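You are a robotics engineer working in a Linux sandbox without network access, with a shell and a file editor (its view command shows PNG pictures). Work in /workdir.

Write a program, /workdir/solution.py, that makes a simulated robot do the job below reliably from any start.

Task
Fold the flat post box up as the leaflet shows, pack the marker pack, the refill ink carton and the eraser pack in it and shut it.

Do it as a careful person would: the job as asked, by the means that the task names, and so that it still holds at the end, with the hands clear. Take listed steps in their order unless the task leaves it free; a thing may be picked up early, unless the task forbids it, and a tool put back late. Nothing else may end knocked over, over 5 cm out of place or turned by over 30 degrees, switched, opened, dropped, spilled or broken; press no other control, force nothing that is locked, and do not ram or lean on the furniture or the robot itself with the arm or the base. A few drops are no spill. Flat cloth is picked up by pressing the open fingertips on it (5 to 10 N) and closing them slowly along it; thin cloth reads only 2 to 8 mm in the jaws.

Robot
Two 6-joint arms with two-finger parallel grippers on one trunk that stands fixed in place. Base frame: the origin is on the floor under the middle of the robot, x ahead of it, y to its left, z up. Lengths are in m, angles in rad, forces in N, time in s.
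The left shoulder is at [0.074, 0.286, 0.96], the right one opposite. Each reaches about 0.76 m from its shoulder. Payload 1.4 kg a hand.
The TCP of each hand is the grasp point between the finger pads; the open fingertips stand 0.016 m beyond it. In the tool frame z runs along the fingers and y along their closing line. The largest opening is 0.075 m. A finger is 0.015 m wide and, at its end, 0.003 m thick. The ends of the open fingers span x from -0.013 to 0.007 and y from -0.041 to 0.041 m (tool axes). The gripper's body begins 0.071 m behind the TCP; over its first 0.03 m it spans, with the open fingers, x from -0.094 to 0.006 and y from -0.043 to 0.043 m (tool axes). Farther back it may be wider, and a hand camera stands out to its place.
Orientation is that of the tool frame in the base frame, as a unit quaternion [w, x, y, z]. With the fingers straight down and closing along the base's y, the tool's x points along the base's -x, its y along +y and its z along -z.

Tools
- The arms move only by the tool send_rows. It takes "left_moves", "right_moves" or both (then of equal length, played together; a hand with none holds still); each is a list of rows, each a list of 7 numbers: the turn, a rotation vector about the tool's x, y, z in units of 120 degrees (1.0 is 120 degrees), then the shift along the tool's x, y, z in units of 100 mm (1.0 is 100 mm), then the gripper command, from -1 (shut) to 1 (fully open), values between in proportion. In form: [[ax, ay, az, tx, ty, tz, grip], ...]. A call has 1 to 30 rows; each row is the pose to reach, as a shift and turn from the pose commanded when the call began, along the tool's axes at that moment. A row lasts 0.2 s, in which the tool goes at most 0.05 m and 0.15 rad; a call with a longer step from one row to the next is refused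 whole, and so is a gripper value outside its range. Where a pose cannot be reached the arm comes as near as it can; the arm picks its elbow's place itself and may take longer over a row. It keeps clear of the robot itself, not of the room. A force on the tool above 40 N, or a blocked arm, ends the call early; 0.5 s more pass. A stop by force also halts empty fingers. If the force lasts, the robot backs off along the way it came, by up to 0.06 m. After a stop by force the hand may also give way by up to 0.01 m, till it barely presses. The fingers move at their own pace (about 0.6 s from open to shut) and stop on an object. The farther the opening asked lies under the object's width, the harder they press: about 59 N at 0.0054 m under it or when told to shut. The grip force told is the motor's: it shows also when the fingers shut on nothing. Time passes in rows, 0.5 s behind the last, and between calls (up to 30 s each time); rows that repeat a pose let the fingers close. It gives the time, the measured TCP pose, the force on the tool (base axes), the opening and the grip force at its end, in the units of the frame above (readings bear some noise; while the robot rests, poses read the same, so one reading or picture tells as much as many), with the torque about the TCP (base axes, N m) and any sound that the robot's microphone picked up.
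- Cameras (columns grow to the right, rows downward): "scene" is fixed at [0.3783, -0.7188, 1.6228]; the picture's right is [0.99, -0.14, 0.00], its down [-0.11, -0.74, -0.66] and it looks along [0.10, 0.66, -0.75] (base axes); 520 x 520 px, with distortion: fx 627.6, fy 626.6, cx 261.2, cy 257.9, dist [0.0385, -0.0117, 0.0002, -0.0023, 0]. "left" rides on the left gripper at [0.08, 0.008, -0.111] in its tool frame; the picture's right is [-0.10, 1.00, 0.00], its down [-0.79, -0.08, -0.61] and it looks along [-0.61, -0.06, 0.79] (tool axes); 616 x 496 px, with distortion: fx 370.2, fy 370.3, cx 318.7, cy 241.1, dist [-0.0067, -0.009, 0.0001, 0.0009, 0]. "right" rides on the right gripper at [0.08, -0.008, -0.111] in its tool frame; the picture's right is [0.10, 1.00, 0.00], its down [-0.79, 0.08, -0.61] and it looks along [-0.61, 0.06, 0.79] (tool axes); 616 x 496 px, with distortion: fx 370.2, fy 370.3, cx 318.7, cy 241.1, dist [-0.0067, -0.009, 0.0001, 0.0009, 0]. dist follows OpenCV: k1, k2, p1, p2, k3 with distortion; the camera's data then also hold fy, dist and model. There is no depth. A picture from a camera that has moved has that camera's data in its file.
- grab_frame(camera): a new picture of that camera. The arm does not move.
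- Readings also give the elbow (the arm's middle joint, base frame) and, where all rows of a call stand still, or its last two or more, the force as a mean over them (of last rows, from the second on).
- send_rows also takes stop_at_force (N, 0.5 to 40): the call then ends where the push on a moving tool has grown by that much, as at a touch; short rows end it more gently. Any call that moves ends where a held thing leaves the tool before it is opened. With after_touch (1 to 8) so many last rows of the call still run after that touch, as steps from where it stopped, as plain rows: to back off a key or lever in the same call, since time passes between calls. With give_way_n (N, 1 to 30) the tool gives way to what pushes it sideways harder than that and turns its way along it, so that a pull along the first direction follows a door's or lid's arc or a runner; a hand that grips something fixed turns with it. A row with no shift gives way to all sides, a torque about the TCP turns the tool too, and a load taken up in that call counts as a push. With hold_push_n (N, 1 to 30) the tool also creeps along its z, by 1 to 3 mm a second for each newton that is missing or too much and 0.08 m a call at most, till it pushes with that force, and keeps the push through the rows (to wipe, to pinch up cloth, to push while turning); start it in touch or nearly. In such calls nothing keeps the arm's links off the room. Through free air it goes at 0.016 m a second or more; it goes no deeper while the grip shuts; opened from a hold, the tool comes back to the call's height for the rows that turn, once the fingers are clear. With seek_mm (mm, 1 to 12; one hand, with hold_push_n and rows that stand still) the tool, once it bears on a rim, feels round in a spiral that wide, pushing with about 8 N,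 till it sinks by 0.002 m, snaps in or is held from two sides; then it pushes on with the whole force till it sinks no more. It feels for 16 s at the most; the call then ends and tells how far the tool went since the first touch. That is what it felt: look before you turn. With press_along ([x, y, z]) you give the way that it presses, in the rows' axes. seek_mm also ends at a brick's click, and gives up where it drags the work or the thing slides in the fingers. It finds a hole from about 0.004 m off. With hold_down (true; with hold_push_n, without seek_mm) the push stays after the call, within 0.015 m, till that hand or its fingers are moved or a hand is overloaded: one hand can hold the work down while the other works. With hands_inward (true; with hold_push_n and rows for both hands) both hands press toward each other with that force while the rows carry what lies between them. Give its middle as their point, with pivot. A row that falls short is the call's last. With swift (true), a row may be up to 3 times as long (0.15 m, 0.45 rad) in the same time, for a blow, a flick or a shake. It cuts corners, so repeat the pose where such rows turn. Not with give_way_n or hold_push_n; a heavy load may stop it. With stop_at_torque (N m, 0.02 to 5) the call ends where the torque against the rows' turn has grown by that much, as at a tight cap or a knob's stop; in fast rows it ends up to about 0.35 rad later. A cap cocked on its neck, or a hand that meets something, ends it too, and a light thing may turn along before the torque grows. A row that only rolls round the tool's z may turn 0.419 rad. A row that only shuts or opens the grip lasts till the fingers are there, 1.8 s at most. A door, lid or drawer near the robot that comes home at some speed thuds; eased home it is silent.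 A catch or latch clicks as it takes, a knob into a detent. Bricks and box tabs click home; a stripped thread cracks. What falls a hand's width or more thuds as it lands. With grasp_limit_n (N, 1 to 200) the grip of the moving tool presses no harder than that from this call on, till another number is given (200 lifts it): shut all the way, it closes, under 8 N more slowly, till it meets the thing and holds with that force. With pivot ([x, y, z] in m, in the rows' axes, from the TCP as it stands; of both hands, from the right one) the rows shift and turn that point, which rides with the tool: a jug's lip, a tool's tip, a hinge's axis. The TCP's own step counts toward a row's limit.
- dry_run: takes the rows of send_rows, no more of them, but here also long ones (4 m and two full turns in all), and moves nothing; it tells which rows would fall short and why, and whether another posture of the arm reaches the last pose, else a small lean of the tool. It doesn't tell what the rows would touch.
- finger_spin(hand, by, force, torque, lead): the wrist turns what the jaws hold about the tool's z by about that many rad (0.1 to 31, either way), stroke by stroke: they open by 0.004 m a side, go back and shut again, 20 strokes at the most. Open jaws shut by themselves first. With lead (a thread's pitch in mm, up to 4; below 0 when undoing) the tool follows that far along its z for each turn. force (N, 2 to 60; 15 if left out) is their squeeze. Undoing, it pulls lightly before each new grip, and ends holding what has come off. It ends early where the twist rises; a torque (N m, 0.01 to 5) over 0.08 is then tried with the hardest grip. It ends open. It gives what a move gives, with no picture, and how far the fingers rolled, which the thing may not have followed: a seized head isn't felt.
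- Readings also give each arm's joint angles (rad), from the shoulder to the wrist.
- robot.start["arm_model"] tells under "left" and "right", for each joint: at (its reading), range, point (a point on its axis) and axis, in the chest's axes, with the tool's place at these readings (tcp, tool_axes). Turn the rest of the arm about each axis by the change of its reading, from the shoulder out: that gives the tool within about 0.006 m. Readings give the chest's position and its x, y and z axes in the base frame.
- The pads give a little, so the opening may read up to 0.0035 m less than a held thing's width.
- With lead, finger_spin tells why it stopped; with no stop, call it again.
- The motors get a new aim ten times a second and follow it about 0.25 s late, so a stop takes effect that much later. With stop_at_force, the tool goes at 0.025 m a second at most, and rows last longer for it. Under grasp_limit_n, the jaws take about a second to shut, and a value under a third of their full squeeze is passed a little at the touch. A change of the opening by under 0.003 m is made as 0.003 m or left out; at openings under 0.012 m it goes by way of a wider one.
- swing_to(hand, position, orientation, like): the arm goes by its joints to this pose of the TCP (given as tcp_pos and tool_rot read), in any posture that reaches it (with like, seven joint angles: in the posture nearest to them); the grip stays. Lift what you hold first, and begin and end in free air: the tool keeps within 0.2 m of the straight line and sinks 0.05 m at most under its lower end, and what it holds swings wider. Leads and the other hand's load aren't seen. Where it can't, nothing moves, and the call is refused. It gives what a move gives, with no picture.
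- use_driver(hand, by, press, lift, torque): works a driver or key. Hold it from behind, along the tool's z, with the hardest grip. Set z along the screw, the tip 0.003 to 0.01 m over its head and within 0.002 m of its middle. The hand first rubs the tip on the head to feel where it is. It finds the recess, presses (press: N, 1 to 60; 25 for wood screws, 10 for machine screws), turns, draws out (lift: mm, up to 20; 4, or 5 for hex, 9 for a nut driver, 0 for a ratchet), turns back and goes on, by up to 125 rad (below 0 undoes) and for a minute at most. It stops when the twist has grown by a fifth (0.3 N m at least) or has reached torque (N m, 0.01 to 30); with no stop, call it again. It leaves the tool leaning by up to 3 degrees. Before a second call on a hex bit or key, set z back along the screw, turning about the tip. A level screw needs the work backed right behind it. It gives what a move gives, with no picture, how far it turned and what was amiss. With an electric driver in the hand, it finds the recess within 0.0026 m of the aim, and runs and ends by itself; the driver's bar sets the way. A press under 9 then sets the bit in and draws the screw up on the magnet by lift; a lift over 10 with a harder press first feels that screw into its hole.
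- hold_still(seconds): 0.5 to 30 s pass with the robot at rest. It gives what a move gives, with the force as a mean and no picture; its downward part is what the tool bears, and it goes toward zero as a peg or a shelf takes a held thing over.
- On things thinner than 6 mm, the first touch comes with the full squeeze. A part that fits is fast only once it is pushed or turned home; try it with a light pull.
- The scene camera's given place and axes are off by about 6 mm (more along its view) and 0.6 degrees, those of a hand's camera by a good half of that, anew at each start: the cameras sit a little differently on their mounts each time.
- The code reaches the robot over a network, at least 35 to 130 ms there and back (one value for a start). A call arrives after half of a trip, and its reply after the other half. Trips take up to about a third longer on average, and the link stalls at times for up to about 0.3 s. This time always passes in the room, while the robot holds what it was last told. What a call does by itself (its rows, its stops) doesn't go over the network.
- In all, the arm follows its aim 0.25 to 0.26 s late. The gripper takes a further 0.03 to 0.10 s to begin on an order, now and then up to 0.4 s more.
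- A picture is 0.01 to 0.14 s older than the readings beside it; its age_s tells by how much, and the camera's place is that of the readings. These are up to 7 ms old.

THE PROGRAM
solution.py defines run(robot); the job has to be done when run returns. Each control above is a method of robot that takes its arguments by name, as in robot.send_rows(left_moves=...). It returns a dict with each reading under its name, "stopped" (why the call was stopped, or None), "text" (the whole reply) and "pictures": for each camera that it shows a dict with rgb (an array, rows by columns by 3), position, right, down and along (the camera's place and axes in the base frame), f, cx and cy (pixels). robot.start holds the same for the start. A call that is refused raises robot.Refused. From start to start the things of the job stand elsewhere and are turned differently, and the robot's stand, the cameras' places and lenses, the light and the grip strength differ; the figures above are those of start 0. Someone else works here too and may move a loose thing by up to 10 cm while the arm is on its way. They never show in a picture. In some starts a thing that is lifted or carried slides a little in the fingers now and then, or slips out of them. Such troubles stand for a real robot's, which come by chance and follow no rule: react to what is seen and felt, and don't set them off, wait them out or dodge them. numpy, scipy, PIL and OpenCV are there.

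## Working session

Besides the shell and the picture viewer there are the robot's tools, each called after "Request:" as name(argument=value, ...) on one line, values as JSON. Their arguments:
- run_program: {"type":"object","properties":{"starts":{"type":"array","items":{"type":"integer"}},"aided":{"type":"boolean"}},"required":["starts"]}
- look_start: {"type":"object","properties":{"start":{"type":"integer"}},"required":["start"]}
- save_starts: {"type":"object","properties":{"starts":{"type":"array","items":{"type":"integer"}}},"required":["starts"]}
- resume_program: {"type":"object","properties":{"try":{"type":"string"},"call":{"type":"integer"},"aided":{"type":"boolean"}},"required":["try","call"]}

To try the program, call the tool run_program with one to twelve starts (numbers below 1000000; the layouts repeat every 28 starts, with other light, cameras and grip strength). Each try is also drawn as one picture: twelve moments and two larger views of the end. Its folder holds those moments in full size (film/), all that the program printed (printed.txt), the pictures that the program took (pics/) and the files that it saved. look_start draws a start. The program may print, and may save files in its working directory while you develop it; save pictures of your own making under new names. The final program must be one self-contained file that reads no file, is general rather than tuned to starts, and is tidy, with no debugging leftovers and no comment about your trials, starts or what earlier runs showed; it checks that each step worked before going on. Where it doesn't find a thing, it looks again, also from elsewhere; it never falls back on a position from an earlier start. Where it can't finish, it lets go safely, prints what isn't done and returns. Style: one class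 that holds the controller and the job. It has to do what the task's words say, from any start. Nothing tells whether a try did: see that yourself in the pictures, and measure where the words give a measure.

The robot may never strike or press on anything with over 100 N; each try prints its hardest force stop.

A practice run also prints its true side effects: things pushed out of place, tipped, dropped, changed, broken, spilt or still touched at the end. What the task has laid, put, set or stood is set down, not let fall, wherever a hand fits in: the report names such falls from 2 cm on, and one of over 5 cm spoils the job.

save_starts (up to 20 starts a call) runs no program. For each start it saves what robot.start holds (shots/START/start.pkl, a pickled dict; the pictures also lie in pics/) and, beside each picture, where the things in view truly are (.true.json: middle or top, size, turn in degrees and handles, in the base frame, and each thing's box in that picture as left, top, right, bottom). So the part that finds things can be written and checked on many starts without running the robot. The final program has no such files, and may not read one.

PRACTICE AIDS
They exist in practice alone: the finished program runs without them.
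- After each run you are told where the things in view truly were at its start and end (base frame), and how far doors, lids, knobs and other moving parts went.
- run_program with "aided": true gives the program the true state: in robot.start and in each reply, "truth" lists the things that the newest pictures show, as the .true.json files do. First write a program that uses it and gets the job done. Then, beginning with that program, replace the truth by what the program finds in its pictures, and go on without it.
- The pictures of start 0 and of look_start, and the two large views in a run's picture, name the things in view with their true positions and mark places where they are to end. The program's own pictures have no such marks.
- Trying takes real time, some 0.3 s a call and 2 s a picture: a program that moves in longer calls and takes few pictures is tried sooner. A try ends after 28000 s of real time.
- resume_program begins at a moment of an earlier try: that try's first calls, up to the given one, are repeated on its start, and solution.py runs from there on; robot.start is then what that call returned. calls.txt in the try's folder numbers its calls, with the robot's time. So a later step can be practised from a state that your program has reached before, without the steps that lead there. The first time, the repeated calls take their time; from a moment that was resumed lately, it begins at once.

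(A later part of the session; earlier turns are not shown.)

```bash
cd /workdir && wc -l src/*.py && cat src/a_geometry.py
```

```text
  342 src/a_geometry.py
   59 src/a_hunt.py
  280 src/a_paths.py
  269 src/b_control.py
  325 src/c_vision.py
  223 src/c_zplan.py
  232 src/d_fold.py
   97 src/e_pack.py
 1827 total
"""Folds a flat post box, packs three goods in it and shuts it.

Lengths are in mm, hinge angles in degrees, joint angles in rad and forces in N. The box frame
has its origin on the table under the middle of the base: u runs toward the lid, v to the left.
"""
import re
from collections import namedtuple
from functools import partial
from itertools import product
from operator import itemgetter

import cv2
import numpy as np
from scipy.ndimage import binary_fill_holes, binary_opening, distance_transform_edt
from scipy.optimize import least_squares
from scipy.spatial.transform import Rotation

U, V, UP = np.eye(3)
TABLE = 740.0


# ---------------------------------------------------------------- rigid motions

def unit(v):
    return v / np.linalg.norm(v, axis=-1, keepdims=True)


def dot(a, b):
    return (a * b).sum(-1)


def rot(axis, degrees=1.0):
    return cv2.Rodrigues(np.asarray(axis, float) * np.radians(degrees))[0]


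def turn_of(R):
    """Rotation vector in degrees."""
    return np.degrees(Rotation.from_matrix(R[:3, :3]).as_rotvec())


def pose(R=np.eye(3), p=(0, 0, 0)):
    T = np.eye(4)
    T[:3, :3], T[:3, 3] = R, p
    return T


def inv(T):
    return pose(T[:3, :3].T, -T[:3, :3].T @ T[:3, 3])


def apply(T, points):
    return np.asarray(points, float) @ T[:3, :3].T + T[:3, 3]


def about(point, axis, degrees):
    """Turns round a line; degrees may be an array."""
    angle, X = np.radians(degrees)[..., None, None], np.zeros((4, 4))
    X[:3, :3] = [[0, -axis[2], axis[1]], [axis[2], 0, -axis[0]], [-axis[1], axis[0], 0]]
    X[:3, 3] = -X[:3, :3] @ point
    return np.eye(4) + np.sin(angle) * X + (1 - np.cos(angle)) * (X @ X)


def blend(A, B, share):
    return pose(A[:3, :3] @ rot(turn_of(inv(A) @ B), share), A[:3, 3] + (B - A)[:3, 3] * share)


def on_table(x, y, heading):
    T = about(UP, UP, heading)
    T[..., 0, 3], T[..., 1, 3], T[..., 2, 3] = x, y, TABLE
    return T


def wrap(degrees):
    return (degrees + 180) % 360 - 180


# ---------------------------------------------------------------- the arms

SIDE = {"left": 1, "right": -1}
OTHER = {"left": "right", "right": "left"}
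LOWEST = np.array([-2.58, -1.536, 0.035, -1.536, 0.035, -2.059])
HIGHEST = np.array([3.02, 2.059, 3.054, 1.536, 3.107, 2.059])
PARKED = np.array([-0.85, 0.15, 1.65, 1.2, 1.57, 0.0])
STIFFNESS = np.array([75, 75, 75, 36, 15, 11]) * 1000.0  # N mm / rad
DEAD_BAND = np.array([4.4, 16, 8.5, 10, 10.5, 7.5]) / 1000  # friction, as joint lag
DROOP = np.array([0, 2.5, 1, 0, 0, 0]) / 1000
OPEN = 75.0
TIP = 16.0  # the fingertips lie this far beyond the TCP
TOE, HEEL = 7.0, -6.0  # ends of the flat fingertip along the tool's x
FINGER = np.array([(-31, 0, -19), (HEEL, 0, TIP), (TOE, 0, TIP), (TOE, 2.7, TIP), (TOE, 7.5, -11),
                   (TOE, 21.7, -45)])  # outline as the hand's own camera sees it
FINGER_BALLS = np.array([(0, 0, 2, 14), (-15, 0, -24, 24), (-55, 0, -48, 26), (-8, 0, -52, 24),
                         (-84, 0, -52, 18)], float)
BODY_BALLS = np.array([(-20, 0, -82, 40), (-68, 0, -82, 40), (-44, 0, -122, 33), (-44, 0, -166, 40),
                       (85, 0, -120, 22), (35, 0, -115, 14)], float)
LINK_RADII = np.array([43, 45, 42, 42, 48, 55, 45], float)
PLATFORM = np.array([(-20, 0, 878), (150, 400, 25)], float)  # middle and half size


def solve(hand, T, offsets=0.0):
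    """Joint angles for tool poses, their distance from the limits, and points along the links."""
    s, x, z = SIDE[hand], T[..., :3, 0], T[..., :3, 2]
    base, upper, fore = np.array([60, 300 * s, 960.0]), 264.0, 252.24
    wrist = T[..., :3, 3] - 166.3 * z - 44 * x
    out = unit((wrist - base) * [1, 1, 0])

    def ray(angle):
        return out * np.sin(angle)[..., None] + UP * np.cos(angle)[..., None]

    pitch = np.arctan2(-z[..., 2], dot(z, out))
    far = dot(wrist - base, out) - 20 - 74 * np.cos(pitch)
    high = wrist[..., 2] - base[2] + 74 * np.sin(pitch)
    span = np.hypot(far, high)
    lift = np.arctan2(far, high) - np.arccos(
        np.clip((upper ** 2 + span ** 2 - fore ** 2) / (2 * upper * span), -1, 1))
    bend = np.arccos(np.clip((span ** 2 - upper ** 2 - fore ** 2) / (2 * upper * fore), -1, 1))
    slope = lift + bend + 0.24017 - np.pi / 2
    q = np.stack([-s * np.arctan2(out[..., 1], out[..., 0]), lift, bend + 0.24017, pitch - slope,
                  np.pi / 2 + s * np.arcsin(np.clip(dot(z, np.cross(UP, out)), -1, 1)),
                  -s * np.arctan2(dot(np.cross(x, ray(pitch)), z), -dot(x, ray(pitch)))], -1)
    margin = np.minimum(np.minimum(q - offsets - LOWEST, HIGHEST - q + offsets).min(-1),
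                        (upper + fore - 6 - span) / 180)
    elbow, joint = base + 20 * out + upper * ray(lift), wrist - 74 * ray(pitch + np.pi / 2)
    forearm = [joint + (elbow + 60 * ray(slope) - joint) * f for f in (0, 0.25, 0.5, 0.75)]
    links = [wrist + 60 * ray(pitch), *forearm, elbow, elbow - upper / 2 * ray(lift)]
    return q, margin, np.stack(links, -2)


def forward(hand, q):
    """Tool poses and Jacobians at these joint angles."""
    s, T, lines = SIDE[hand], np.eye(4), []
    places = [(60, 960), (80, 960), (80, 1224), (325, 1284), (399, 1284), (434.3, 1284)]
    angles = np.moveaxis(np.degrees(q) - [0, 0, 90, 0, 90, 0], -1, 0)
    for (x, z), axis, angle in zip(places, (-s * UP, V, V, V, s * UP, -s * U), angles):
        T = T @ about((x, 300 * s, z), axis, angle)
        lines.append([T @ (x, 300 * s, z, 1), T @ (*axis, 0)])
    points, axes = np.moveaxis(lines, 0, -2)[..., :3]
    T = T @ pose(rot(V, 90), (565.3, 300 * s, 1240))
    return T, np.swapaxes(np.concatenate([np.cross(axes, T[..., None, :3, 3] - points), axes], -1), -1, -2)


def led(hand, T, force, offsets):
    """The poses that have to be commanded for the fingertips to exert these forces."""
    q = solve(hand, T)[0] - offsets
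    return forward(hand, q + (force[..., None] * forward(hand, q)[1][..., :3, :]).sum(-2) / STIFFNESS)[0]


def arm_balls(hand, T, opening, offsets=0.0):
    """Joint margin and balls (x, y, z, radius) that cover the fingers, the hand and the arm."""
    _, margin, links = solve(hand, T, offsets)
    local = np.vstack([FINGER_BALLS, FINGER_BALLS, BODY_BALLS])
    jaw = np.repeat([0.5, -0.5, 0], [len(FINGER_BALLS), len(FINGER_BALLS), len(BODY_BALLS)])
    middles = local[:, :3] @ np.swapaxes(T[..., :3, :3], -1, -2) + T[..., None, :3, 3]
    middles = middles + np.multiply.outer(opening, jaw)[..., None] * T[..., None, :3, 1]
    middles = np.concatenate([middles, links], -2)
    radii = np.broadcast_to(np.r_[local[:, 3], LINK_RADII], middles.shape[:-1])
    return margin, np.concatenate([middles, radii[..., None]], -1)


def gap(a, b):
    """Smallest distance between two sets of balls."""
    p, q = a[..., :3], b[..., :3]
    squares = dot(p, p)[..., :, None] + dot(q, q)[..., None, :] - 2 * p @ np.swapaxes(q, -1, -2)
    return (np.sqrt(np.abs(squares)) - a[..., :, None, 3] - b[..., None, :, 3]).min((-1, -2), initial=1000)


def off_body(balls):
    """How far the balls are outside the margin that the robot keeps round its platform."""
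    distances = np.linalg.norm(np.maximum(np.abs(balls[..., :3] - PLATFORM[0]) - PLATFORM[1], 0), axis=-1)
    return (distances - balls[..., 3]).min(-1) - 34


def stance(heading=0.0, pitch=0.0, lean=0.0):
    """Tool axes: fingers down and closing across the heading, then pointing ahead by pitch and
    to the left by lean."""
    return rot(UP, heading) @ rot(U, lean) @ rot(V, 180 - pitch)


def aim(R, point, opening, force=(0, 0, 0), at=None, lead=0.0):
    """A waypoint: the middle between the fingertips (or a spot that much nearer to their toes) is
    at the point and exerts the force, there or at another point."""
    T = pose(R, point - R @ [lead, 0, TIP])
    return T, np.r_[opening, force, np.cross((point if at is None else at) - T[:3, 3], force)]


def lowest(R):
    """Where the fingertip is lowest, between heel and toe."""
    return np.clip(-60 * R[2, 0], HEEL / 2, TOE)


def shifted(waypoint, shift=(0, 0, 0), opening=None):
    """The same waypoint moved along, without its force."""
    T, effort = waypoint
    return pose(p=shift) @ T, np.r_[effort[0] if opening is None else opening, np.zeros(6)]


# ---------------------------------------------------------------- the box

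CARD = 2.8


def cut_blank():
    """Name -> parent, point on the hinge, hinge axis and flat outline of each panel."""
    def mirror(points):
        return [(u, -v) for u, v in points[::-1]]

    def strip(parent, u, axis, *half):
        return parent, np.array([u, 0, CARD / 2]), axis, [*half, *mirror(half)]

    panels = {"base": strip(None, 0, V, (61.6, 91.5), (-61.6, 91.5)),
              "front": strip("base", -61.6, V, (-61.6, 92.8), (-109.6, 92.8)),
              "top": strip("front", -109.6, V, (-109.6, 89.2), (-116.5, 89.2)),
              "inner": strip("top", -116.5, V, (-116.5, 89.2), (-163.7, 86.3)),
              "back": strip("base", 61.6, -V, (109.6, 92), (61.6, 92)),
              "lid": strip("back", 109.6, -V, (222.8, 87.5), (109.6, 87.5)),
              "flap": strip("lid", 222.8, -V, (262.8, 71), (222.8, 82.5))}
    side = [(58.2, 91.5), (58.2, 139.8), (-58.3, 139.8), (-58.3, 91.5)]
    front_ear = [(-58.3, 94.6), (-58.3, 138.3), (-99.5, 138.3), (-119.3, 127.5), (-119.3, 94.6)]
    back_ear = [(113.5, 94.6), (113.5, 127.5), (94.5, 138.3), (58.2, 138.3), (58.2, 94.6)]
    wing = [(215.7, 87.5), (201, 127.6), (158, 127.6), (135, 114), (122, 103), (117.3, 95.5),
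            (115.3, 87.5)]
    for which, s in SIDE.items():
        for name, parent, u, v, axis, outline in (
                ("side", "base", 0, 91.5, s * U, side),
                ("front ear", which + " side", -58.3, 91.5, V, front_ear),
                ("back ear", which + " side", 58.2, 91.5, -V, back_ear),
                ("wing", "lid", 175, 86.8, s * U, wing)):
            panels[f"{which} {name}"] = (parent, np.array([u, v * s, CARD / 2]), axis,
                                         outline if s > 0 else mirror(outline))
    return panels


PANELS = cut_blank()
NAMES = list(PANELS)
HINGES = NAMES[1:]


def carries(hinge, panel):
    return panel is not None and (panel == hinge or carries(hinge, PANELS[panel][0]))


CARRIED = np.array([[carries(hinge, panel) for hinge in HINGES] for panel in NAMES])


def sample_edges():
    """Rows of panel number, u, v, outward direction and 'is a cut' along all edges of the blank."""
    def ring(points):
        return list(zip(points, points[1:] + points[:1]))

    edges = []
    for name, (_, _, _, outline) in PANELS.items():
        creases = [PANELS[h][1:3] for h in HINGES if name in (h, PANELS[h][0])]
        for a, b in ring(outline):
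            cut = not any(max(abs(np.cross([*end, 0] - point, axis)[2]) for end in (a, b)) < 1
                          for point, axis in creases)
            if name == "inner" and cut and a[0] == b[0]:
                edges += [(name, (a[0] - tab, v), (a[0] - tab, w), True) for v, w, tab in (
                    (86, 68, 0), (65, 35, 2.7), (32, -32, 0), (-35, -65, 2.7), (-68, -86, 0))]
            else:
                edges.append((name, a, b, cut))
    for v, w in ((32, 68.7), (-68.7, -32)):
        slot = [(-58.3, v), (-58.3, w), (-53.3, w), (-53.3, v)]
        edges += [("base", a, b, True) for a, b in ring(slot)]
    rows = []
    for name, a, b, cut in edges:
        way = np.subtract(b, a)
        count = max(1, int(np.linalg.norm(way) / 4))
        rows += [(NAMES.index(name), *(a + way * f), unit(way)[1], -unit(way)[0], cut)
                 for f in (np.arange(count) + 0.5) / count]
    return np.array(rows)


EDGES = sample_edges()


def panel_poses(angles):
    """Poses of all panels in the box frame."""
    poses = {"base": np.eye(4)}
    for name, angle in zip(HINGES, angles):
        parent, point, axis, _ = PANELS[name]
        poses[name] = poses[parent] @ about(point, axis, angle)
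    return np.array(list(poses.values()))


def visible_cuts(poses, eye):
    """Points on the cut edges that the eye sees, the edges' directions, the outward directions
    and the panel numbers. Once the lid's outside shows, the creases on top of the box count too."""
    eyes, tops = np.array([apply(inv(T), eye) for T in poses]), [NAMES.index("lid"), NAMES.index("top")]
    rows = EDGES[(EDGES[:, 5] > 0) | np.isin(EDGES[:, 0], tops) & (eyes[tops[0], 2] < 0)]
    panel = rows[:, 0].astype(int)
    face = np.where(eyes[panel, 2] > CARD / 2, CARD, 0)
    points = np.einsum("nij,nj->ni", poses[panel, :3], np.c_[rows[:, 1:3], face, np.ones(len(rows))])
    outward = np.einsum("nij,nj->ni", poses[panel, :3, :2], rows[:, 3:5])
    seen = np.ones(len(rows), bool)
    for i, name in enumerate(NAMES):
        local, corners = apply(inv(poses[i]), points), np.array(PANELS[name][3], float)
        normals = unit(np.roll(corners, -1, 0) - corners)[:, ::-1] * [1, -1]
        for z in (0, CARD):
            share = (z - local[:, 2]) / (eyes[i, 2] - local[:, 2] + 1e-9)
            hit = local[:, :2] + share[:, None] * (eyes[i, :2] - local[:, :2])
            inside = (hit @ normals.T - dot(corners, normals)).max(1) < 0.5
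            seen &= ~(inside & (share > 0.004) & (share < 1) & (panel != i))
    along = np.cross(poses[panel, :3, 2], outward)
    return points[seen], along[seen], outward[seen], panel[seen]


# ---------------------------------------------------------------- pictures

def told_pose(picture):
    a, _, b = np.linalg.svd(np.column_stack([picture[k] for k in ("right", "down", "along")]))
    return pose(a @ b, np.array(picture["position"]) * 1000)


def project(picture, camera, points):
    """Pixels of points; far outside the picture for points that the camera can't see."""
    local = apply(inv(camera), points)
    depth = np.maximum(local[..., 2], 1)
    x, y = local[..., 0] / depth + 100 * (depth < 20), local[..., 1] / depth
    k1, k2, p1, p2, _ = picture["dist"]
    r2 = np.minimum(x * x + y * y, 2)
    gain = 1 + k1 * r2 + k2 * r2 * r2 + 2 * np.clip(p1 * y + p2 * x, -0.1, 0.1)
    return np.stack([(x * gain + p2 * r2) * picture["f"] + picture["cx"],
                     (y * gain + p1 * r2) * picture["fy"] + picture["cy"]], -1)


def sample(image, pixels):
    """Values of an image at a grid of pixels; zero outside."""
    return cv2.remap(image, np.clip(pixels, -9, 9999).astype("f4"), None, cv2.INTER_LINEAR)


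def edge_normals(picture, camera, points, along):
    pixels = project(picture, camera, points)
    return pixels, unit(project(picture, camera, points + along) - pixels + 1e-9)[:, ::-1] * [1, -1]


def edge_strength(inside, outside):
    """How much two sets of features (see BoxPacker.features) look like the rim of a card face."""
    step = np.linalg.norm(inside[..., :3] - outside[..., :3], axis=-1)
    weight = np.minimum(inside[..., 4], outside[..., 4])
    return step * weight * (1 - 0.5 * outside[..., 3] * (outside[..., 0] > inside[..., 0]))
```

```bash
cd /workdir && cat src/a_paths.py src/a_hunt.py
```

```text
# ---------------------------------------------------------------- strokes of the hands
# Each function gives named lists of waypoints in the box frame for tool axes R.

# One way to do a step; holds are the ways in which the other hand may keep the blank still meanwhile,
# and sequels those in which it may finish the step while the first hand stays where its strokes end.
Way = namedtuple("Way", "name hand strokes keys cost holds sequels")
Hold = namedtuple("Hold", "point R force opening shut", defaults=(0, 0))
HOVER = 55.0
LAST = {"front": "inner", "back": "flap"}  # the panels that end these two chains
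PRISE = 9.0  # the push that lifts a flat edge
COUNTER = 0.3  # share of a push that the holding hand leans against
PACE = {"prise": 5, "enter": 4, "hold": 9, "bend": 8, "roll": 8, "stand": 8, "press": 4, "release": 16}  # mm a row
GRIP_HEIGHT, GRIP_FORCE = 6.0, 14.0  # of the fingertips on the goods
SLOTS = dict(zip(GOODS, (((14, 0), (25, 0)), ((-21, 35), (-23, 35)), ((-22, -47), (-23, -40)))))  # on the way down, at rest
PRESSING = [stance(heading, pitch, lean) for heading in range(0, 360, 30)
            for pitch, lean in ((0, 0), (30, 0), (0, 30), (0, -30), (25, 30), (25, -30), (48, 0))]


def press_holds(points, force):
    return [Hold((*point[:2], CARD), R, force, 0) for point in points for R in PRESSING]


def grip_holds(points, force, heading=0):
    return [Hold(point, stance(heading + flip, pitch), force, 36)
            for point in points for flip in (0, 180) for pitch in (-25, 0, 20, 40)]


FRONT_GRIPS = grip_holds([(-58, v, 28) for v in (-55, 0, 55)], 8, 90)
SIDE_GRIPS = grip_holds([(u, 92 * s, 25) for u in (-15, 15) for s in SIDE.values()], 18)
RIM_PRESSES = [Hold((-55.5, v, 53), rot(V, -35) @ stance(heading, pitch), 15, 8, 8)  # clear of the closing lid
               for v in (-40, 0, 40) for heading in (90, -90) for pitch in (0, 15, 30)]
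BASE_PRESSES = [hold for hold in press_holds([(20, v) for v in (-30, 0, 30)], 21)  # clear of the upright lid
                if ((BODY_BALLS[:, :3] - TIP * UP) @ hold.R[0] + BODY_BALLS[:, 3]).max() < 50]


def key_poses(strokes):
    """A few of the poses that the strokes pass through, with the forces and the openings there."""
    path = sum(strokes.values(), [])
    keys = [shifted(path[0], UP * HOVER)]
    for T, effort in path:
        if all(np.abs(T - key)[:3].max(0) @ [40, 40, 40, 1] + 3 * np.abs(effort - other)[1:4].max() > 22 for key, other in keys):
            keys.append((T, effort))
    poses, efforts = map(np.array, zip(*keys))
    return poses, efforts[:, 1:4], efforts[:, 0]


def hinge_line(name, along):
    """A point on the hinge of a flat panel, the hinge's axis, the way out and how far the edge is."""
    _, point, axis, _ = PANELS[name]
    out, outline = np.cross(UP, axis), PANELS[LAST.get(name, name)][3]
    return point + along * np.abs(axis), axis, out, dot(outline - point[:2], out[:2]).max()


def holding(point, R, force, opening, shut):
    """Takes a standing wall between the fingers, or sets their tips on the card, and presses down."""
    def at(height, opening, force=0):
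        return aim(R, point + height * UP, opening, -UP * force, lead=lowest(R))

    return {"hold": [at(3, opening), at(3, shut)] + [at(0, shut)] * (3 if opening > shut else 1) + [at(0, shut, force)],
            "release": [at(0, shut), at(2, opening), at(4, opening), at(6, opening), shifted(at(6, opening), -60 * R[:, 2])]}


def swinging(which, end, R):
    """Sweeps an ear between the fingers, pinches it and turns it round its corner, nearly up to its side."""
    away, inward = (-U if end == "front" else U), -SIDE[which] * V

    def turned(angle, opening, height=31, far=46, aside=0):
        Q = rot(np.cross(away, inward), angle)
        return aim(Q @ R, 58.3 * away - 91.5 * inward + Q @ (away * far - inward * aside) + height * UP, opening, lead=lowest(R))

    return {"grip": [turned(26, OPEN, far=11, aside=6), turned(26, 44, far=32), turned(26, 16), turned(26, 0), turned(26, 0)],
            "swing": [turned(angle, 0) for angle in np.linspace(26, 163, 12)] + [turned(163, 0)],
            "release": [turned(angle, 0) for angle in np.linspace(163, 90, 5)]
            + [turned(90, 24), turned(90, 24), turned(90, 24, 75)]}


def folded(name, **angles):
    """Pose of a panel when the hinges have these angles."""
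    return panel_poses([angles.get(hinge, 0) for hinge in HINGES])[NAMES.index(name)]


def with_finger(R, side, point, opening, force=(0, 0, 0)):
    """A waypoint with the tip of the finger that lies toward that side at the point."""
    across = R[:, 1] * np.sign(R[:, 1] @ side)
    return aim(R, point - across * opening / 2, opening, force, np.asarray(point), lowest(R))


def prising(name, along, R):
    """A finger's heel slides along the table against the edge of a flat panel. As the finger rocks
    onto its toe it takes the edge up; then it swivels under it and rises till the crease gives."""
    hinge, axis, out, length = hinge_line(name, along)

    def at(inside, height, push, down, pitch=0, swivel=8, lean=11):
        Q = rot(UP, swivel * np.sign(np.cross(R[:, 0], out)[2])) @ rot(axis, -lean) @ R @ rot(V, -pitch)
        heel = hinge * [1, 1, 0] + out * (length - inside) + UP * (height + max(0, (HEEL - TOE) * Q[2, 0]))
        return aim(Q, heel - 22 * Q[:, 1] * np.sign(Q[:, 1] @ out), 44, -push * out - down * UP, heel, HEEL)

    rises = [at(3 + 0.7 * height ** 2 / length, height, np.interp(height, (20, 35, 100), (18, 13, 6)),
                np.interp(height, (0, 15), (8, -150 / length)), 26, -10, 24) for height in length * np.array([0, 0.15, 0.4, 0.7])]
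    return {"push": [at(-7, 5, 0, 0), at(-7, 0, 0, 3), at(0, 0, 11, 4), at(0, 0, 18, 9)],
            "prise": [at(0, 0, 18, 9), at(0, 0, 18, 9, 26), *rises]}


def bending(name, along, R, now):
    """A finger's pad lifts the edge of a side, gets behind it and bends it so far over that it
    springs back to upright."""
    hinge, axis, out, length = hinge_line(name, along)

    def at(angle, force=(0, 0, 0), drop=0.0, outside=0.0):
        point = hinge + rot(axis, angle) @ (out * length - UP * CARD / 2) - drop * rot(axis, max(angle, 80)) @ out
        return with_finger(rot(axis, -np.interp(angle, (20, 90), (22, 0))) @ R, out, point + out * outside,
                           np.interp(angle, (30, 90), (44, 34)), force)

    def behind(angle, force=5.0):
        way = rot(axis, angle) @ (UP - out * np.interp(angle, (30, 90), (1.2, 0.15)))
        return at(angle, way * force, np.interp(angle, (95, 130), (15, 12)))

    return {"enter": [at(now, drop=-5, outside=14), at(now, drop=15, outside=14), at(now, drop=15)],
            "bend": [behind(angle) for angle in (32, 50, 70, 90, 110, 128, 145, 158) if angle > now + 4],
            "release": [behind(133, 2.5), behind(108, 1), at(78, drop=10, outside=4), shifted(at(78, outside=4), 40 * UP)]}


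def rolling(along, R, front, now):
    """The back of one finger pushes the upper half of the front wall over and down; the other
    finger backs the wall, and the jaws squeeze both halves together."""
    def behind(front, over, opening, force=0, shift=(0, 0, 0)):
        point = apply(chained("inner", front, 0.6 * over, 0.4 * over), (-144, along, 0))
        return with_finger(R, U, point + shift, opening, rot(V, front + 0.8 * over) @ UP * force)

    def backing(u, z, opening, force):
        return with_finger(rot(V, -33) @ R, -U, (u, along, z), opening, force * U)

    if now > 80:
        enter = [backing(-112, 26, OPEN, 0), backing(-85, 30, OPEN, 2), backing(-63, 37, OPEN, 7), backing(-63, 37, 36, 7)]
    else:
        enter = [behind(front, now, 60, shift=(-30, 0, 0)), behind(front, now, 60, shift=(-8, 0, 0)),
                 behind(70, now + 8, 60, 3, (-4, 0, 0))]
        enter += [behind(90, over, 66, 7) for over in (20, 45, 70, 95) if over > now + 15]
    return {"bend": enter, "roll": [behind(90, 118, 36 if now > 80 else 56, 9), behind(90, 135, 30, 9)],
            "squeeze": [aim(R, np.array([u, along, 16]), opening, -force * UP, lead=lowest(R))
                        for u, opening, force in ((-50, 28, 7), (-54, 18, 5), (-58, 0, 2), (-58, 0, 2), (-58, 0, 2))]}


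def pinched(name, along, R, first, second, angle, force=(0, 0, 0), opening=0):
    """A waypoint with the last panel of a chain between the fingers."""
    hinge, _, out, _ = hinge_line(name, along)
    T = chained(name, first, second, angle)
    tilt = Rotation.align_vectors([T[:3, 2]], [-out])[0].as_matrix()
    return aim(tilt @ R, apply(T, hinge + 24 * out), opening, force, lead=lowest(R))


def pinching(name, along, R, first, second, now):
    """Brings one finger under the last panel of a chain, and pinches it."""
    hinge, _, out, length = hinge_line(name, along)
    slope = now + (first + second) * ("wing" not in name)
    angle = now - slope + np.interp(slope, (0, 70, 125), (42, 70, 125))
    shut = [pinched(name, along, R, first, second, angle, opening=opening) for opening in (14, 0, 0)]

    def under(far):
        u, v, z = apply(chained(name, first, second, now), hinge + far * out - 13 * UP)
        return with_finger(shut[0][0][:3, :3], out, (u, v, max(z, 0)), 44, -3 * UP * (z < 0))

    return [under(length + 20), under(length - 6)] + shut


def withdrawing(rest):
    return [rest] + [shifted(rest, -far * rest[0][:3, 2], 36) for far in (0, 4, 60)]


def erecting(along, R, *now):
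    """Pulls the front wall upright by its inner half."""
    def held(front, over, force=0):
        return pinched("inner", along, R, front, over / 2, over / 2, rot(V, front) @ (UP - 0.6 * U) * force)

    return {"grip": pinching("inner", along, R, *now), "bend": [held(25, 30, 5), held(60, 15, 5), held(88, 6, 6)],
            "release": withdrawing(held(50, 25))}


def lifting(along, R, *now):
    """Pulls the lid up taut by its flap, which bends the crease of the back wall, then turns the flap in."""
    def held(back, lid, flap, pull=0, press=0):
        return pinched("flap", along, R, back, lid, flap, rot(-V, back + lid) @ U * pull - press * UP)

    return {"grip": pinching("flap", along, R, *now),
            "raise": [held(18, 30, 0, 2), held(22, 50, 0, 5), held(58, 17, 0, 8), held(58, 17, 0, 8)],
            "turn": [held(40, 20, 0), held(10, 12, 60, press=3), held(0, 0, 112, press=5), held(0, 0, 112, press=5)],
            "release": withdrawing(held(5, 7, 60))}


def pulling(name, along, R, back, lid, now):
    """Pinches a wing of the raised lid and turns it up while it lays the lid down. Then
    one fingertip stands on the lid, and the other closes on the panel and presses it nearly flat."""
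    hinge, axis, out, _ = hinge_line(name, along)

    def standing(angle, force, height=0, lever=32):
        span, rise = 58 - lever * np.cos(np.radians(183 - angle)), 32 * np.sin(np.radians(183 - angle)) - 2.2
        return with_finger(rot(axis, np.degrees(np.arctan2(rise, span))) @ R, -out, hinge - 58 * out + UP * (CARD / 2 + height),
                           np.hypot(span, rise), -force * UP - 3.5 * out * (height < 10))

    return {"grip": pinching(name, along, R, back, lid, now),
            "pull": [pinched(name, along, R, back * share, lid * share, max(angle, now), -force * UP)
                     for share, angle, force in ((0.7, 65, 3), (0.35, 85, 5), (0, 112, 5))],
            "bend": [standing(75, 1, 7)],
            "stand": [standing(75, 5), standing(75, 20)],
            "press": [standing(angle, 20) for angle in (100, 120, 135, 150, 170)] + [standing(178, 20, lever=40)] * 3,
            "release": [standing(140, 14), standing(80, 4), standing(80, 0, 65)]}


def shutting(along, R, back, lid):
    """The shut fingers lift the lid by its front corner, then push low on it, so that the back wall
    stands up before the lid comes down. From half way on they sink straight down, or the box would slide."""
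    def at(back, lid, far, force=0.0, drag=0.3, shift=(0, 0, 0)):
        Q = rot(V, np.interp(back + lid, (110, 145), (35, 24))) @ R
        u, v, z = apply(folded("lid", back=back, lid=lid), (109.6 + far, along, 0)) + shift
        return aim(Q, np.array([u, v, max(z, 2)]), 0, rot(-V, back + lid) @ (UP + U * drag) * force, lead=lowest(Q))

    if back + lid < 65:
        strokes = {"enter": [at(back, lid, 113, shift=(40, 0, 10)), at(back, lid, 113, shift=(26, 0, -16)),
                             at(back, lid, 113, 1, -0.5, (-4, 0, -16))],
                   "raise": [at(max(back, 35), max(lid, 25), 85, 2), at(65, max(lid, 22), 38, 3)]}
    else:
        strokes = {"enter": [at(back, lid, 30, shift=(45, 0, 20)), at(back, lid, 22, shift=(14, 0, 0))],
                   "raise": [at(80, lid, 22, 4)]}
    return {**strokes, "bend": [at(90, max(lid, 28), 36, 6), at(90, max(lid, 45), 38, 7)],
            "slide": [at(90, max(lid, 45), 50, 4), at(90, max(lid, 47), 64, 3)], "sink": [at(90, 90, 42, 15, 0)]}


def tucking(along, R):
    """The back of the shut fingers pushes the flap in, past the front wall."""
    def at(u, z, force=0.0):
        return aim(R, np.array([u, along, z]), 0, force * U, lead=lowest(R))

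    return {"enter": [at(-110, 85), at(-104, 66)], "push": [at(-76, 66, 1), at(-62, 64, 3), at(-55, 62, 5)],
            "follow": [at(-55, 58, 5)], "release": [at(-70, 66), at(-100, 110)]}


def pressing(along, R):
    """The shut fingers press on the top of the doubled front wall."""
    def at(height, force=0):
        return aim(R, np.array([-55, along, 52 + height]), 4, -force * UP, lead=lowest(R))

    return {"press": [at(12), at(0, 4), at(0, 12), at(0, 12)], "seat": [at(0, 22), at(0, 22)], "release": [at(3), at(50)]}


def chained(name, first, second, angle):
    """Pose of a panel that hangs on two others, for the angles of the three hinges."""
    parent = PANELS[name][0]
    return folded(name, **{PANELS[parent][0]: first, parent: second, name: angle})


def way_of(name, hand, strokes, cost=0.0, holds=(), sequels=()):
    return Way(name, hand, strokes, key_poses(strokes), cost, holds, sequels)


def picking(name, R):
    """Takes one of the goods across its width, in its own frame."""
    def at(z, opening):
        return aim(R, (GRIP_HEIGHT + z + abs(R[2, 1]) * wide / 2.5) * UP, opening)

    wide, nod = GOODS[name][1] + 22, min(-np.degrees(R[2, 0]), 28)
    return {"view": [aim(R @ rot(V, nod), unit(R[:, 0] * U) * (25 + 2.4 * nod) + 80 * UP, OPEN)],
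            "reach": [at(42, OPEN), at(26, wide), at(0, wide)], "grip": [at(0, 0)] * 3, "lift": [at(95, 0)]}


def placing(name, R):
    """Lowers one of the goods clear of the walls, shifts it to its place and sets it down."""
    def at(place, z, opening=0, force=0):
        return aim(R, np.array([*place, CARD + GRIP_HEIGHT + z]), opening, -force * UP)

    (entry, rest), loose = SLOTS[name], GOODS[name][1] + 7
    return {"lower": [at(entry, 55), at(entry, 5), at(rest, 2), at(rest, 0, 0, 2)],
            "release": [at(rest, 0, loose)] * 3 + [at(rest, 22, loose), at(entry, 60, loose), at((0, 0), 95, OPEN)]}


def firmness(hand, points):
    """A stretched arm presses less firmly; this counts like room."""
    return np.interp(np.linalg.norm(points[..., :2] - (60, 300 * SIDE[hand]), axis=-1), (590, 625, 640, 740), (50, 16, 8, 0))




# ---------------------------------------------------------------- the table seen from above

MAP_CORNER, MAP_SIZE, CELL = np.array([0, -680]), (240, 370), 4.0
MAP = np.dstack([*(np.indices(MAP_SIZE).T * CELL + MAP_CORNER).T, np.full(MAP_SIZE, TABLE)])
TRAY = (260, 200, 9)
GOODS = {"marker pack": (142, 42, 18), "refill ink carton": (72, 26, 22), "eraser pack": (66, 34, 17)}
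CORNERS = np.array(list(product((-0.5, 0.5), (-0.5, 0.5), (0, 1))))
FACES = [(0, 1, 3, 2), (4, 6, 7, 5), (0, 4, 5, 1), (2, 3, 7, 6), (0, 2, 6, 4), (1, 5, 7, 3)]
HUES = dict(zip(GOODS, ((228, 16), (356, 14), (138, 28))))


def rectangle(length, width, *_):
    return np.array([(1, 1), (-1, 1), (-1, -1), (1, -1)]) * (length, width) / 2


def stamp(outlines, place, corner=MAP_CORNER, size=MAP_SIZE):
    """The cells that these outlines cover at that place."""
    cells = np.zeros(size, "u1")
    for outline in outlines:
        points = apply(on_table(*place), np.pad(outline, ((0, 0), (0, 1))))[:, :2]
        cv2.fillPoly(cells, [np.rint((points - corner)[:, ::-1] / CELL * 16).astype("i4")], 1, shift=4)
    return cells


def best_place(evidence, outlines, headings):
    """Where a flat shape stands out most from what is round it."""
    found = []
    for heading in headings:
        shape = stamp(outlines, (0, 0, heading), -80 * CELL, (161, 161))
        ring = cv2.dilate(shape, np.ones((9, 9), "u1")) - shape
        score = cv2.filter2D(evidence.astype("f4"), -1, shape / shape.sum() - ring / ring.sum(), borderType=cv2.BORDER_CONSTANT)
        found.append((score.max(), *MAP[np.unravel_index(score.argmax(), MAP_SIZE)][:2], heading))
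    return np.array(max(found)[1:])


def distance_from(cells):
    return distance_transform_edt(~cells) * CELL if cells.any() else np.full(MAP_SIZE, 500.0)


def painted(rgb, name):
    """The pixels that have the colour of one of the goods."""
    hue, purity, value = cv2.split(cv2.cvtColor(rgb.astype("f4"), cv2.COLOR_RGB2HSV))
    middle, reach = HUES[name]
    return (np.abs(wrap(hue - middle)) < reach) & (purity * value > 12 + np.minimum(0.35 * value, 30))


def coverage(evidence, corners):
    """The sum of the evidence within the silhouettes of cuboids, and their areas (Green's theorem)."""
    starts = corners[:, FACES]
    sides = np.roll(starts, -1, 2) - starts
    pixels = starts[..., None, :] + sides[..., None, :] * (np.arange(0.5, 20) / 20)[:, None]
    inside = np.minimum(pixels - (0.5, 0), (evidence.shape[1] - 1, np.inf)).reshape(len(corners), -1, 2)
    sums = sample(np.cumsum(evidence, 1, "f4"), inside).reshape(pixels.shape[:-1])
    total, area = ((values.mean(-1) * sides[..., 1]).sum(-1) for values in (sums, pixels[..., 0]))
    return (total * (area > 0)).sum(1), np.maximum(area, 0).sum(1)
```

```bash
cd /workdir && cat src/b_control.py
```

```text
# Parts of the estimated state. Each arm has six joint offsets, a shift of its base (2), a shift
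# of its tool (3) and the sag of its wrist; the scene camera has a shift and a turn.
PLACE, FOLDS = slice(0, 3), slice(3, 17)
ERRORS = {"scene": slice(17, 23), "left": slice(23, 35), "right": slice(35, 47)}
# Places to which the box may be moved, as steps in x, y and heading from where it lies.
STEP, MOST_STEPS = np.array([25, 25, 12]), np.array([12, 16, 16])
ARMS_APART = np.array([-3, 8])  # least gap between the arms as they are and as they are commanded
# How far a detour takes the first joint, the middle ones and the last toward their parked angles.
DETOURS = [(0, 0, 0), (0, 1, 0), (0.4, 0, 0), (0.3, 0.5, 0), (0.5, 0.5, 1), (1, 0, 0)]
MATCH = 0.4  # the box counts as seen if this share of its edges is found
ARM_DOUBT = [0.7, 1, 1, 3, 3, 3, 7, 5, 1.5, 1.5, 1.5, 1]


class BoxPacker:
    """The controller and the job."""

    def __init__(self, robot):
        self.robot, self.reading = robot, robot.start
        self.state = np.zeros(47)
        self.state[[ERRORS[hand].stop - 1 for hand in SIDE]] = 1.8
        self.doubt = np.diag(np.r_[[8, 8, 2], [0.3] * 14, [7] * 3, [0.7] * 3, ARM_DOUBT * 2] ** 2)
        self.sent, self.joints, self.effort, self.lag, self.extra, self.settled = ({} for _ in range(6))
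        for hand in SIDE:
            self.effort[hand] = np.r_[OPEN, np.zeros(6)]
            self.rebase(hand)
            self.settled[hand] = 4
        self.mount = {h: inv(self.sent[h]) @ told_pose(robot.start["pictures"][h]) for h in SIDE}
        self.mount_error = {hand: np.zeros(3) for hand in SIDE}
        self.mount_shifts = {hand: [] for hand in SIDE}
        self.ground = np.full((*MAP_SIZE, 3), 500.0)
        self.tray, self.goods, self.packed, self.picture, self.guesses = None, {}, set(), None, ()
        self.helper, self.hold, self.load, self.clicks = None, None, (), 0

    # ------------------------------------------------------------ what is known

    @property
    def box(self):
        return on_table(*self.state[PLACE])

    def angle(self, hinge):
        return self.state[FOLDS][HINGES.index(hinge)]

    def panel(self, name):
        return panel_poses(self.state[FOLDS])[NAMES.index(name)]

    def forget(self, index, value, spread):
        self.doubt[index], self.doubt[:, index] = 0, 0
        self.state[index], self.doubt[index, index] = value, spread ** 2

    def expect(self, hinge, angle=None, spread=15.0):
        """Notes what an action should have done to a hinge."""
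        self.forget(FOLDS.start + HINGES.index(hinge), self.angle(hinge) if angle is None else angle,
                    spread)

    def expect_folds(self, spread, **angles):
        """An angle may come with a spread of its own."""
        for hinge, angle in angles.items():
            self.expect(hinge, *np.r_[angle, spread][:2])

    def expect_place(self, spread=8.0, place=None):
        """Notes that the box may have moved."""
        for i, value in enumerate(self.state[PLACE].copy() if place is None else place):
            self.forget(i, value, spread if i < 2 else spread / 2.5)

    def read_joints(self, hand):
        return np.delete(self.reading[hand + "_joint angles"], 2)

    def opening(self, hand):
        return self.reading[hand + "_gripper_width"] * 1000

    def joint_error(self, hand, q, errors):
        T, J = forward(hand, q)
        weight = np.r_[-UP, np.cross(T[:3, :3] @ [-30, 0, -110], -UP)] @ J / 400
        return np.radians(errors[:6] + errors[11] * weight * [0, 0, 0, 1, 1, 0])

    def true_pose(self, hand, q, errors=None):
        """Where the tool really is when the motors read q."""
        errors = self.state[ERRORS[hand]] if errors is None else errors
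        T = forward(hand, q + self.joint_error(hand, q, errors))[0]
        return pose(p=(*errors[6:8], 0)) @ T @ pose(p=errors[8:11])

    def motor_angles(self, hand, T):
        errors = self.state[ERRORS[hand]]
        q = solve(hand, pose(p=(*-errors[6:8], 0)) @ T @ pose(p=-errors[8:11]))[0]
        return q - self.joint_error(hand, q, errors)

    def tool(self, hand):
        """Measured pose of the tool in the box frame."""
        return inv(self.box) @ self.true_pose(hand, self.read_joints(hand))

    # ------------------------------------------------------------ moving

    def rebase(self, hand):
        """The robot has taken the pose at which it stopped for its command."""
        self.joints[hand], self.lag[hand], self.extra[hand] = self.read_joints(hand), np.zeros(6), np.zeros(6)
        self.sent[hand], self.settled[hand] = forward(hand, self.joints[hand])[0], 0
        self.effort[hand] = np.r_[self.effort[hand][0], np.zeros(6)]

    def settle(self, hand):
        """Learns from where a free arm has come to rest what its command and its friction are."""
        q, lead = self.read_joints(hand), self.lag[hand] * DEAD_BAND - DROOP
        self.settled[hand] = 1 if np.abs(q - self.joints[hand]).max() > 0.05 else self.settled[hand] + 1
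        self.sent[hand] = blend(self.sent[hand], forward(hand, q + lead)[0], 1 / min(self.settled[hand], 4))
        self.lag[hand] = np.clip((solve(hand, self.sent[hand])[0] + DROOP - q) / DEAD_BAND, -1, 1)
        self.joints[hand], self.extra[hand] = q, np.zeros(6)

    def send(self, steps):
        """One call of rows, from lists of (commanded pose, joint angles, effort)."""
        rows = {}
        for hand, todo in steps.items():
            changes = [(inv(self.sent[hand]) @ T, effort[0]) for T, _, effort in todo]
            rows[hand + "_moves"] = [np.r_[turn_of(T) / 120, T[:3, 3] / 100, np.clip(2 * opening / OPEN - 1, -1, 1)].tolist()
                                     for T, opening in changes]
        try:
            self.reading = self.robot.send_rows(**rows)
        except self.robot.Refused as refusal:
            self.log("REFUSED", str(refusal)[:150])
            for hand in steps:
                self.joints[hand] = self.read_joints(hand)
            return False
        self.clicks += str(self.reading.get("heard")).count("click")
        short = re.search(r"out of reach\D*(\d+)", self.reading["text"])
        for hand, todo in steps.items():
            if self.reading["stopped"] and not short:
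                self.rebase(hand)
            elif not short or int(short[1]) > 1:
                self.sent[hand], self.joints[hand], self.effort[hand] = todo[int(short[1]) - 2 if short else -1]
        return not (short or self.reading["stopped"])

    def limit_grip(self, hand, force=200):
        row = [0] * 6 + [min(2 * self.effort[hand][0] / OPEN - 1, 1)]
        self.reading = self.robot.send_rows(**{hand + "_moves": [row]}, grasp_limit_n=force)

    def play(self, tracks):
        """Sends lists of (joint angles, effort), leading the soft joints by what friction and the
        wanted force take. Returns whether the robot got through them."""
        steps, origins = {hand: [] for hand in tracks}, []
        for i in range(min(map(len, tracks.values()))):
            goals, parts = {}, 1
            for hand, track in tracks.items():
                q, effort = track[i]
                self.lag[hand] = np.clip(self.lag[hand] + (q - self.joints[hand]) / 0.004, -1, 1)
                lead = self.lag[hand] * DEAD_BAND - DROOP + effort[1:] @ forward(hand, q)[1] / STIFFNESS
                lead += self.extra[hand] * min(np.linalg.norm(effort[1:4]) / 3.5, 1)
                self.joints[hand], self.effort[hand] = q, effort
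                before = steps[hand][-1][0] if steps[hand] else self.sent[hand]
                goals[hand] = before, forward(hand, np.clip(q + lead, LOWEST, HIGHEST))[0]
                change = inv(before) @ goals[hand][1]
                parts = max(parts, np.linalg.norm(change[:3, 3]) / 48, np.linalg.norm(turn_of(change)) / 8.3)
            origins += [i] * int(np.ceil(parts))
            for hand, (before, goal) in goals.items():
                steps[hand] += [(blend(before, goal, f), self.joints[hand], self.effort[hand])
                                for f in np.linspace(0, 1, int(np.ceil(parts)) + 1)[1:]]
        for i in range(0, len(origins), 30):
            if not self.send({hand: todo[i:i + 30] for hand, todo in steps.items()}):
                # A panel that gives way between the fingers ends the call too; that is no reason to stop.
                row = re.search(r"row (\d+).*left the tool", self.reading["text"])
                return bool(row) and self.play({hand: track[origins[i + int(row[1]) - 1]:] for hand, track in tracks.items()})
        return True

    def move(self, paths, step=12.0, frame=None):
        """Takes hands through waypoints in straight lines; the frame is the box's unless given."""
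        frame = self.box if frame is None else frame
        now = {hand: (self.true_pose(hand, self.joints[hand]), self.effort[hand]) for hand in paths}
        tracks = {hand: [] for hand in paths}
        for i in range(max(map(len, paths.values()))):
            goals, parts = {}, 1
            for hand, path in paths.items():
                T, effort = path[min(i, len(path) - 1)]
                goals[hand] = frame @ T, np.r_[effort[0], (effort[1:].reshape(2, 3) @ frame[:3, :3].T).ravel()]
                change, more = inv(now[hand][0]) @ goals[hand][0], goals[hand][1] - now[hand][1]
                parts = max(parts, np.linalg.norm(change[:3, 3]) / step, np.linalg.norm(more[1:4]) * 3 / step,
                            np.linalg.norm(turn_of(change)) / min(6, step / 2), abs(more[0]) / 20)
            for hand, (T, effort) in goals.items():
                start, before = now[hand]
                tracks[hand] += [(self.motor_angles(hand, blend(start, T, f)), before + (effort - before) * f)
                                 for f in np.linspace(0, 1, int(np.ceil(parts)) + 1)[1:]]
            now = goals
        return self.play(tracks)

    def insist(self, hand, times=1, most=75.0):
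        """Leads an arm that pushes and is held back by as much more as it lacks, up to a limit."""
        q = self.joints[hand]
        J = forward(hand, q)[1][:3]
        for _ in range(times):
            lack = q - self.read_joints(hand)
            if np.linalg.norm(J @ lack) < 3:
                break
            extra = self.extra[hand] + lack
            self.extra[hand] = extra * min(1, most / np.linalg.norm(J @ extra))
            if not self.play({hand: [(q, self.effort[hand])]}):
                return False
        return True

    def room(self, points):
        """Distances from the table's front edge, from anything on the table, and from tall things."""
        cell = np.clip((points[..., :2] - MAP_CORNER) / CELL + 0.5, 0, np.array(MAP_SIZE) - 1).astype(int)
        return np.moveaxis(self.ground[cell[..., 0], cell[..., 1]], -1, 0)

    def clearance(self, balls):
        """Distance from the table and what stands about."""
        radius, height = balls[..., 3], balls[..., 2] - TABLE
        _, low, tall = self.room(balls)
        table = height + np.where(np.arange(radius.shape[-1]) < 2 * len(FINGER_BALLS), 100, 10)
        return (np.min([table, tall + height / 5, np.hypot(low, np.maximum(height - 25, 0))], 0) - radius).min(-1)

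    def box_balls(self, box):
        rows = EDGES[::4]
        poses = box @ panel_poses(self.state[FOLDS])[rows[:, 0].astype(int)]
        return np.einsum("nij,nj->ni", poses, np.c_[rows[:, 1:3], np.ones((len(rows), 2))])

    def raised(self, hand, T, height):
        """The pose at that height, pointing outward as far as the wrist needs it."""
        axis = np.cross(unit(np.r_[T[:2, 3] - [60, 300 * SIDE[hand]], 0]), UP)
        poses = np.array([pose(rot(axis, tilt) @ T[:3, :3], (*T[:2, 3], height)) for tilt in range(0, 70, 10)])
        return poses[np.argmax(np.minimum(solve(hand, poses)[1], min(0.15, solve(hand, T)[1])))]

    def route(self, hand, goal, opening):
        """Poses that lead to the goal, and by how much they come nearer to things than they should."""
        start, other = self.true_pose(hand, self.joints[hand]), OTHER[hand]
        shift = np.r_[self.state[ERRORS[hand]][6:8], 0, 0]
        other_arm = np.vstack([arm_balls(other, self.true_pose(other, self.joints[other]), self.effort[other][0])[1],
                               arm_balls(other, self.sent[other], self.effort[other][0])[1] + shift + (0, 0, 0, 8)])
        box, best = self.box_balls(self.box), (None, np.inf)
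        for detour, height in product(DETOURS, (0, 90, 140, 200, 270)):
            ends = [start, goal]
            if height:
                ends = [self.raised(hand, T, max(T[2, 3], TABLE + height)) for T in ends]
            stops = [solve(hand, T)[0] for T in ends]
            if any(detour):
                stops[1:1] = [q + (PARKED - q) * np.repeat(detour, (1, 4, 1)) for q in stops]
            poses = [blend(start, ends[0], f) for f in np.linspace(0, 1, int(ends[0][2, 3] - start[2, 3] + 69) // 35)]
            for a, b in zip(stops, stops[1:]):
                poses += [forward(hand, q)[0] for q in np.linspace(a, b, int(np.abs(b - a).max() / 0.1) + 2)[1:]]
            poses += [blend(ends[1], goal, f) for f in np.linspace(0, 1, int(ends[1][2, 3] - goal[2, 3]) // 35 + 2)[1:]]
            margin, balls = arm_balls(hand, np.array(poses), opening)
            room = np.array([self.clearance(balls), off_body(balls - shift), gap(balls, other_arm) - 10, gap(balls, box),
                             margin * 300 + 15])
            lack = (np.minimum(room[:, [0, -1]].min(1), 15)[:, None] - room).max()
            if lack < best[1]:
                best = poses, lack
            if lack < 1:
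                break
        return best

    def travel(self, hand, waypoint, frame=None):
        """Goes to a waypoint through free air. Returns whether the hand got there."""
        goal, opening = (self.box if frame is None else frame) @ waypoint[0], waypoint[1][0]
        before = self.effort[hand][0]
        poses, lack = self.route(hand, goal, max(opening, before))
        if lack > 5 and not self.hold and frame is not None and self.route(OTHER[hand], forward(OTHER[hand], PARKED)[0], OPEN)[1] < 5:
            self.park(OTHER[hand])
            poses, lack = self.route(hand, goal, max(opening, before))
        if lack > 15:
            self.log("NO WAY", hand, round(lack))
            return False
        poses[-1:] = [blend(poses[-2], goal, f) for f in (0.55, 0.85, 1)]
        arrived = self.play({hand: [(self.motor_angles(hand, T), np.r_[opening if i else before, np.zeros(6)])
                                    for i, T in enumerate(poses[1:])]})
        self.settle(hand)
        return arrived

    def park(self, hand):
        if np.abs(self.joints[hand] - PARKED).max() > 0.15:
            self.travel(hand, (forward(hand, PARKED)[0], [OPEN]), np.eye(4))

    def set_jaws(self, hand, *openings):
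        self.play({hand: [(self.joints[hand], np.r_[opening, self.effort[hand][1:]]) for opening in np.repeat(openings, 2)]})
```

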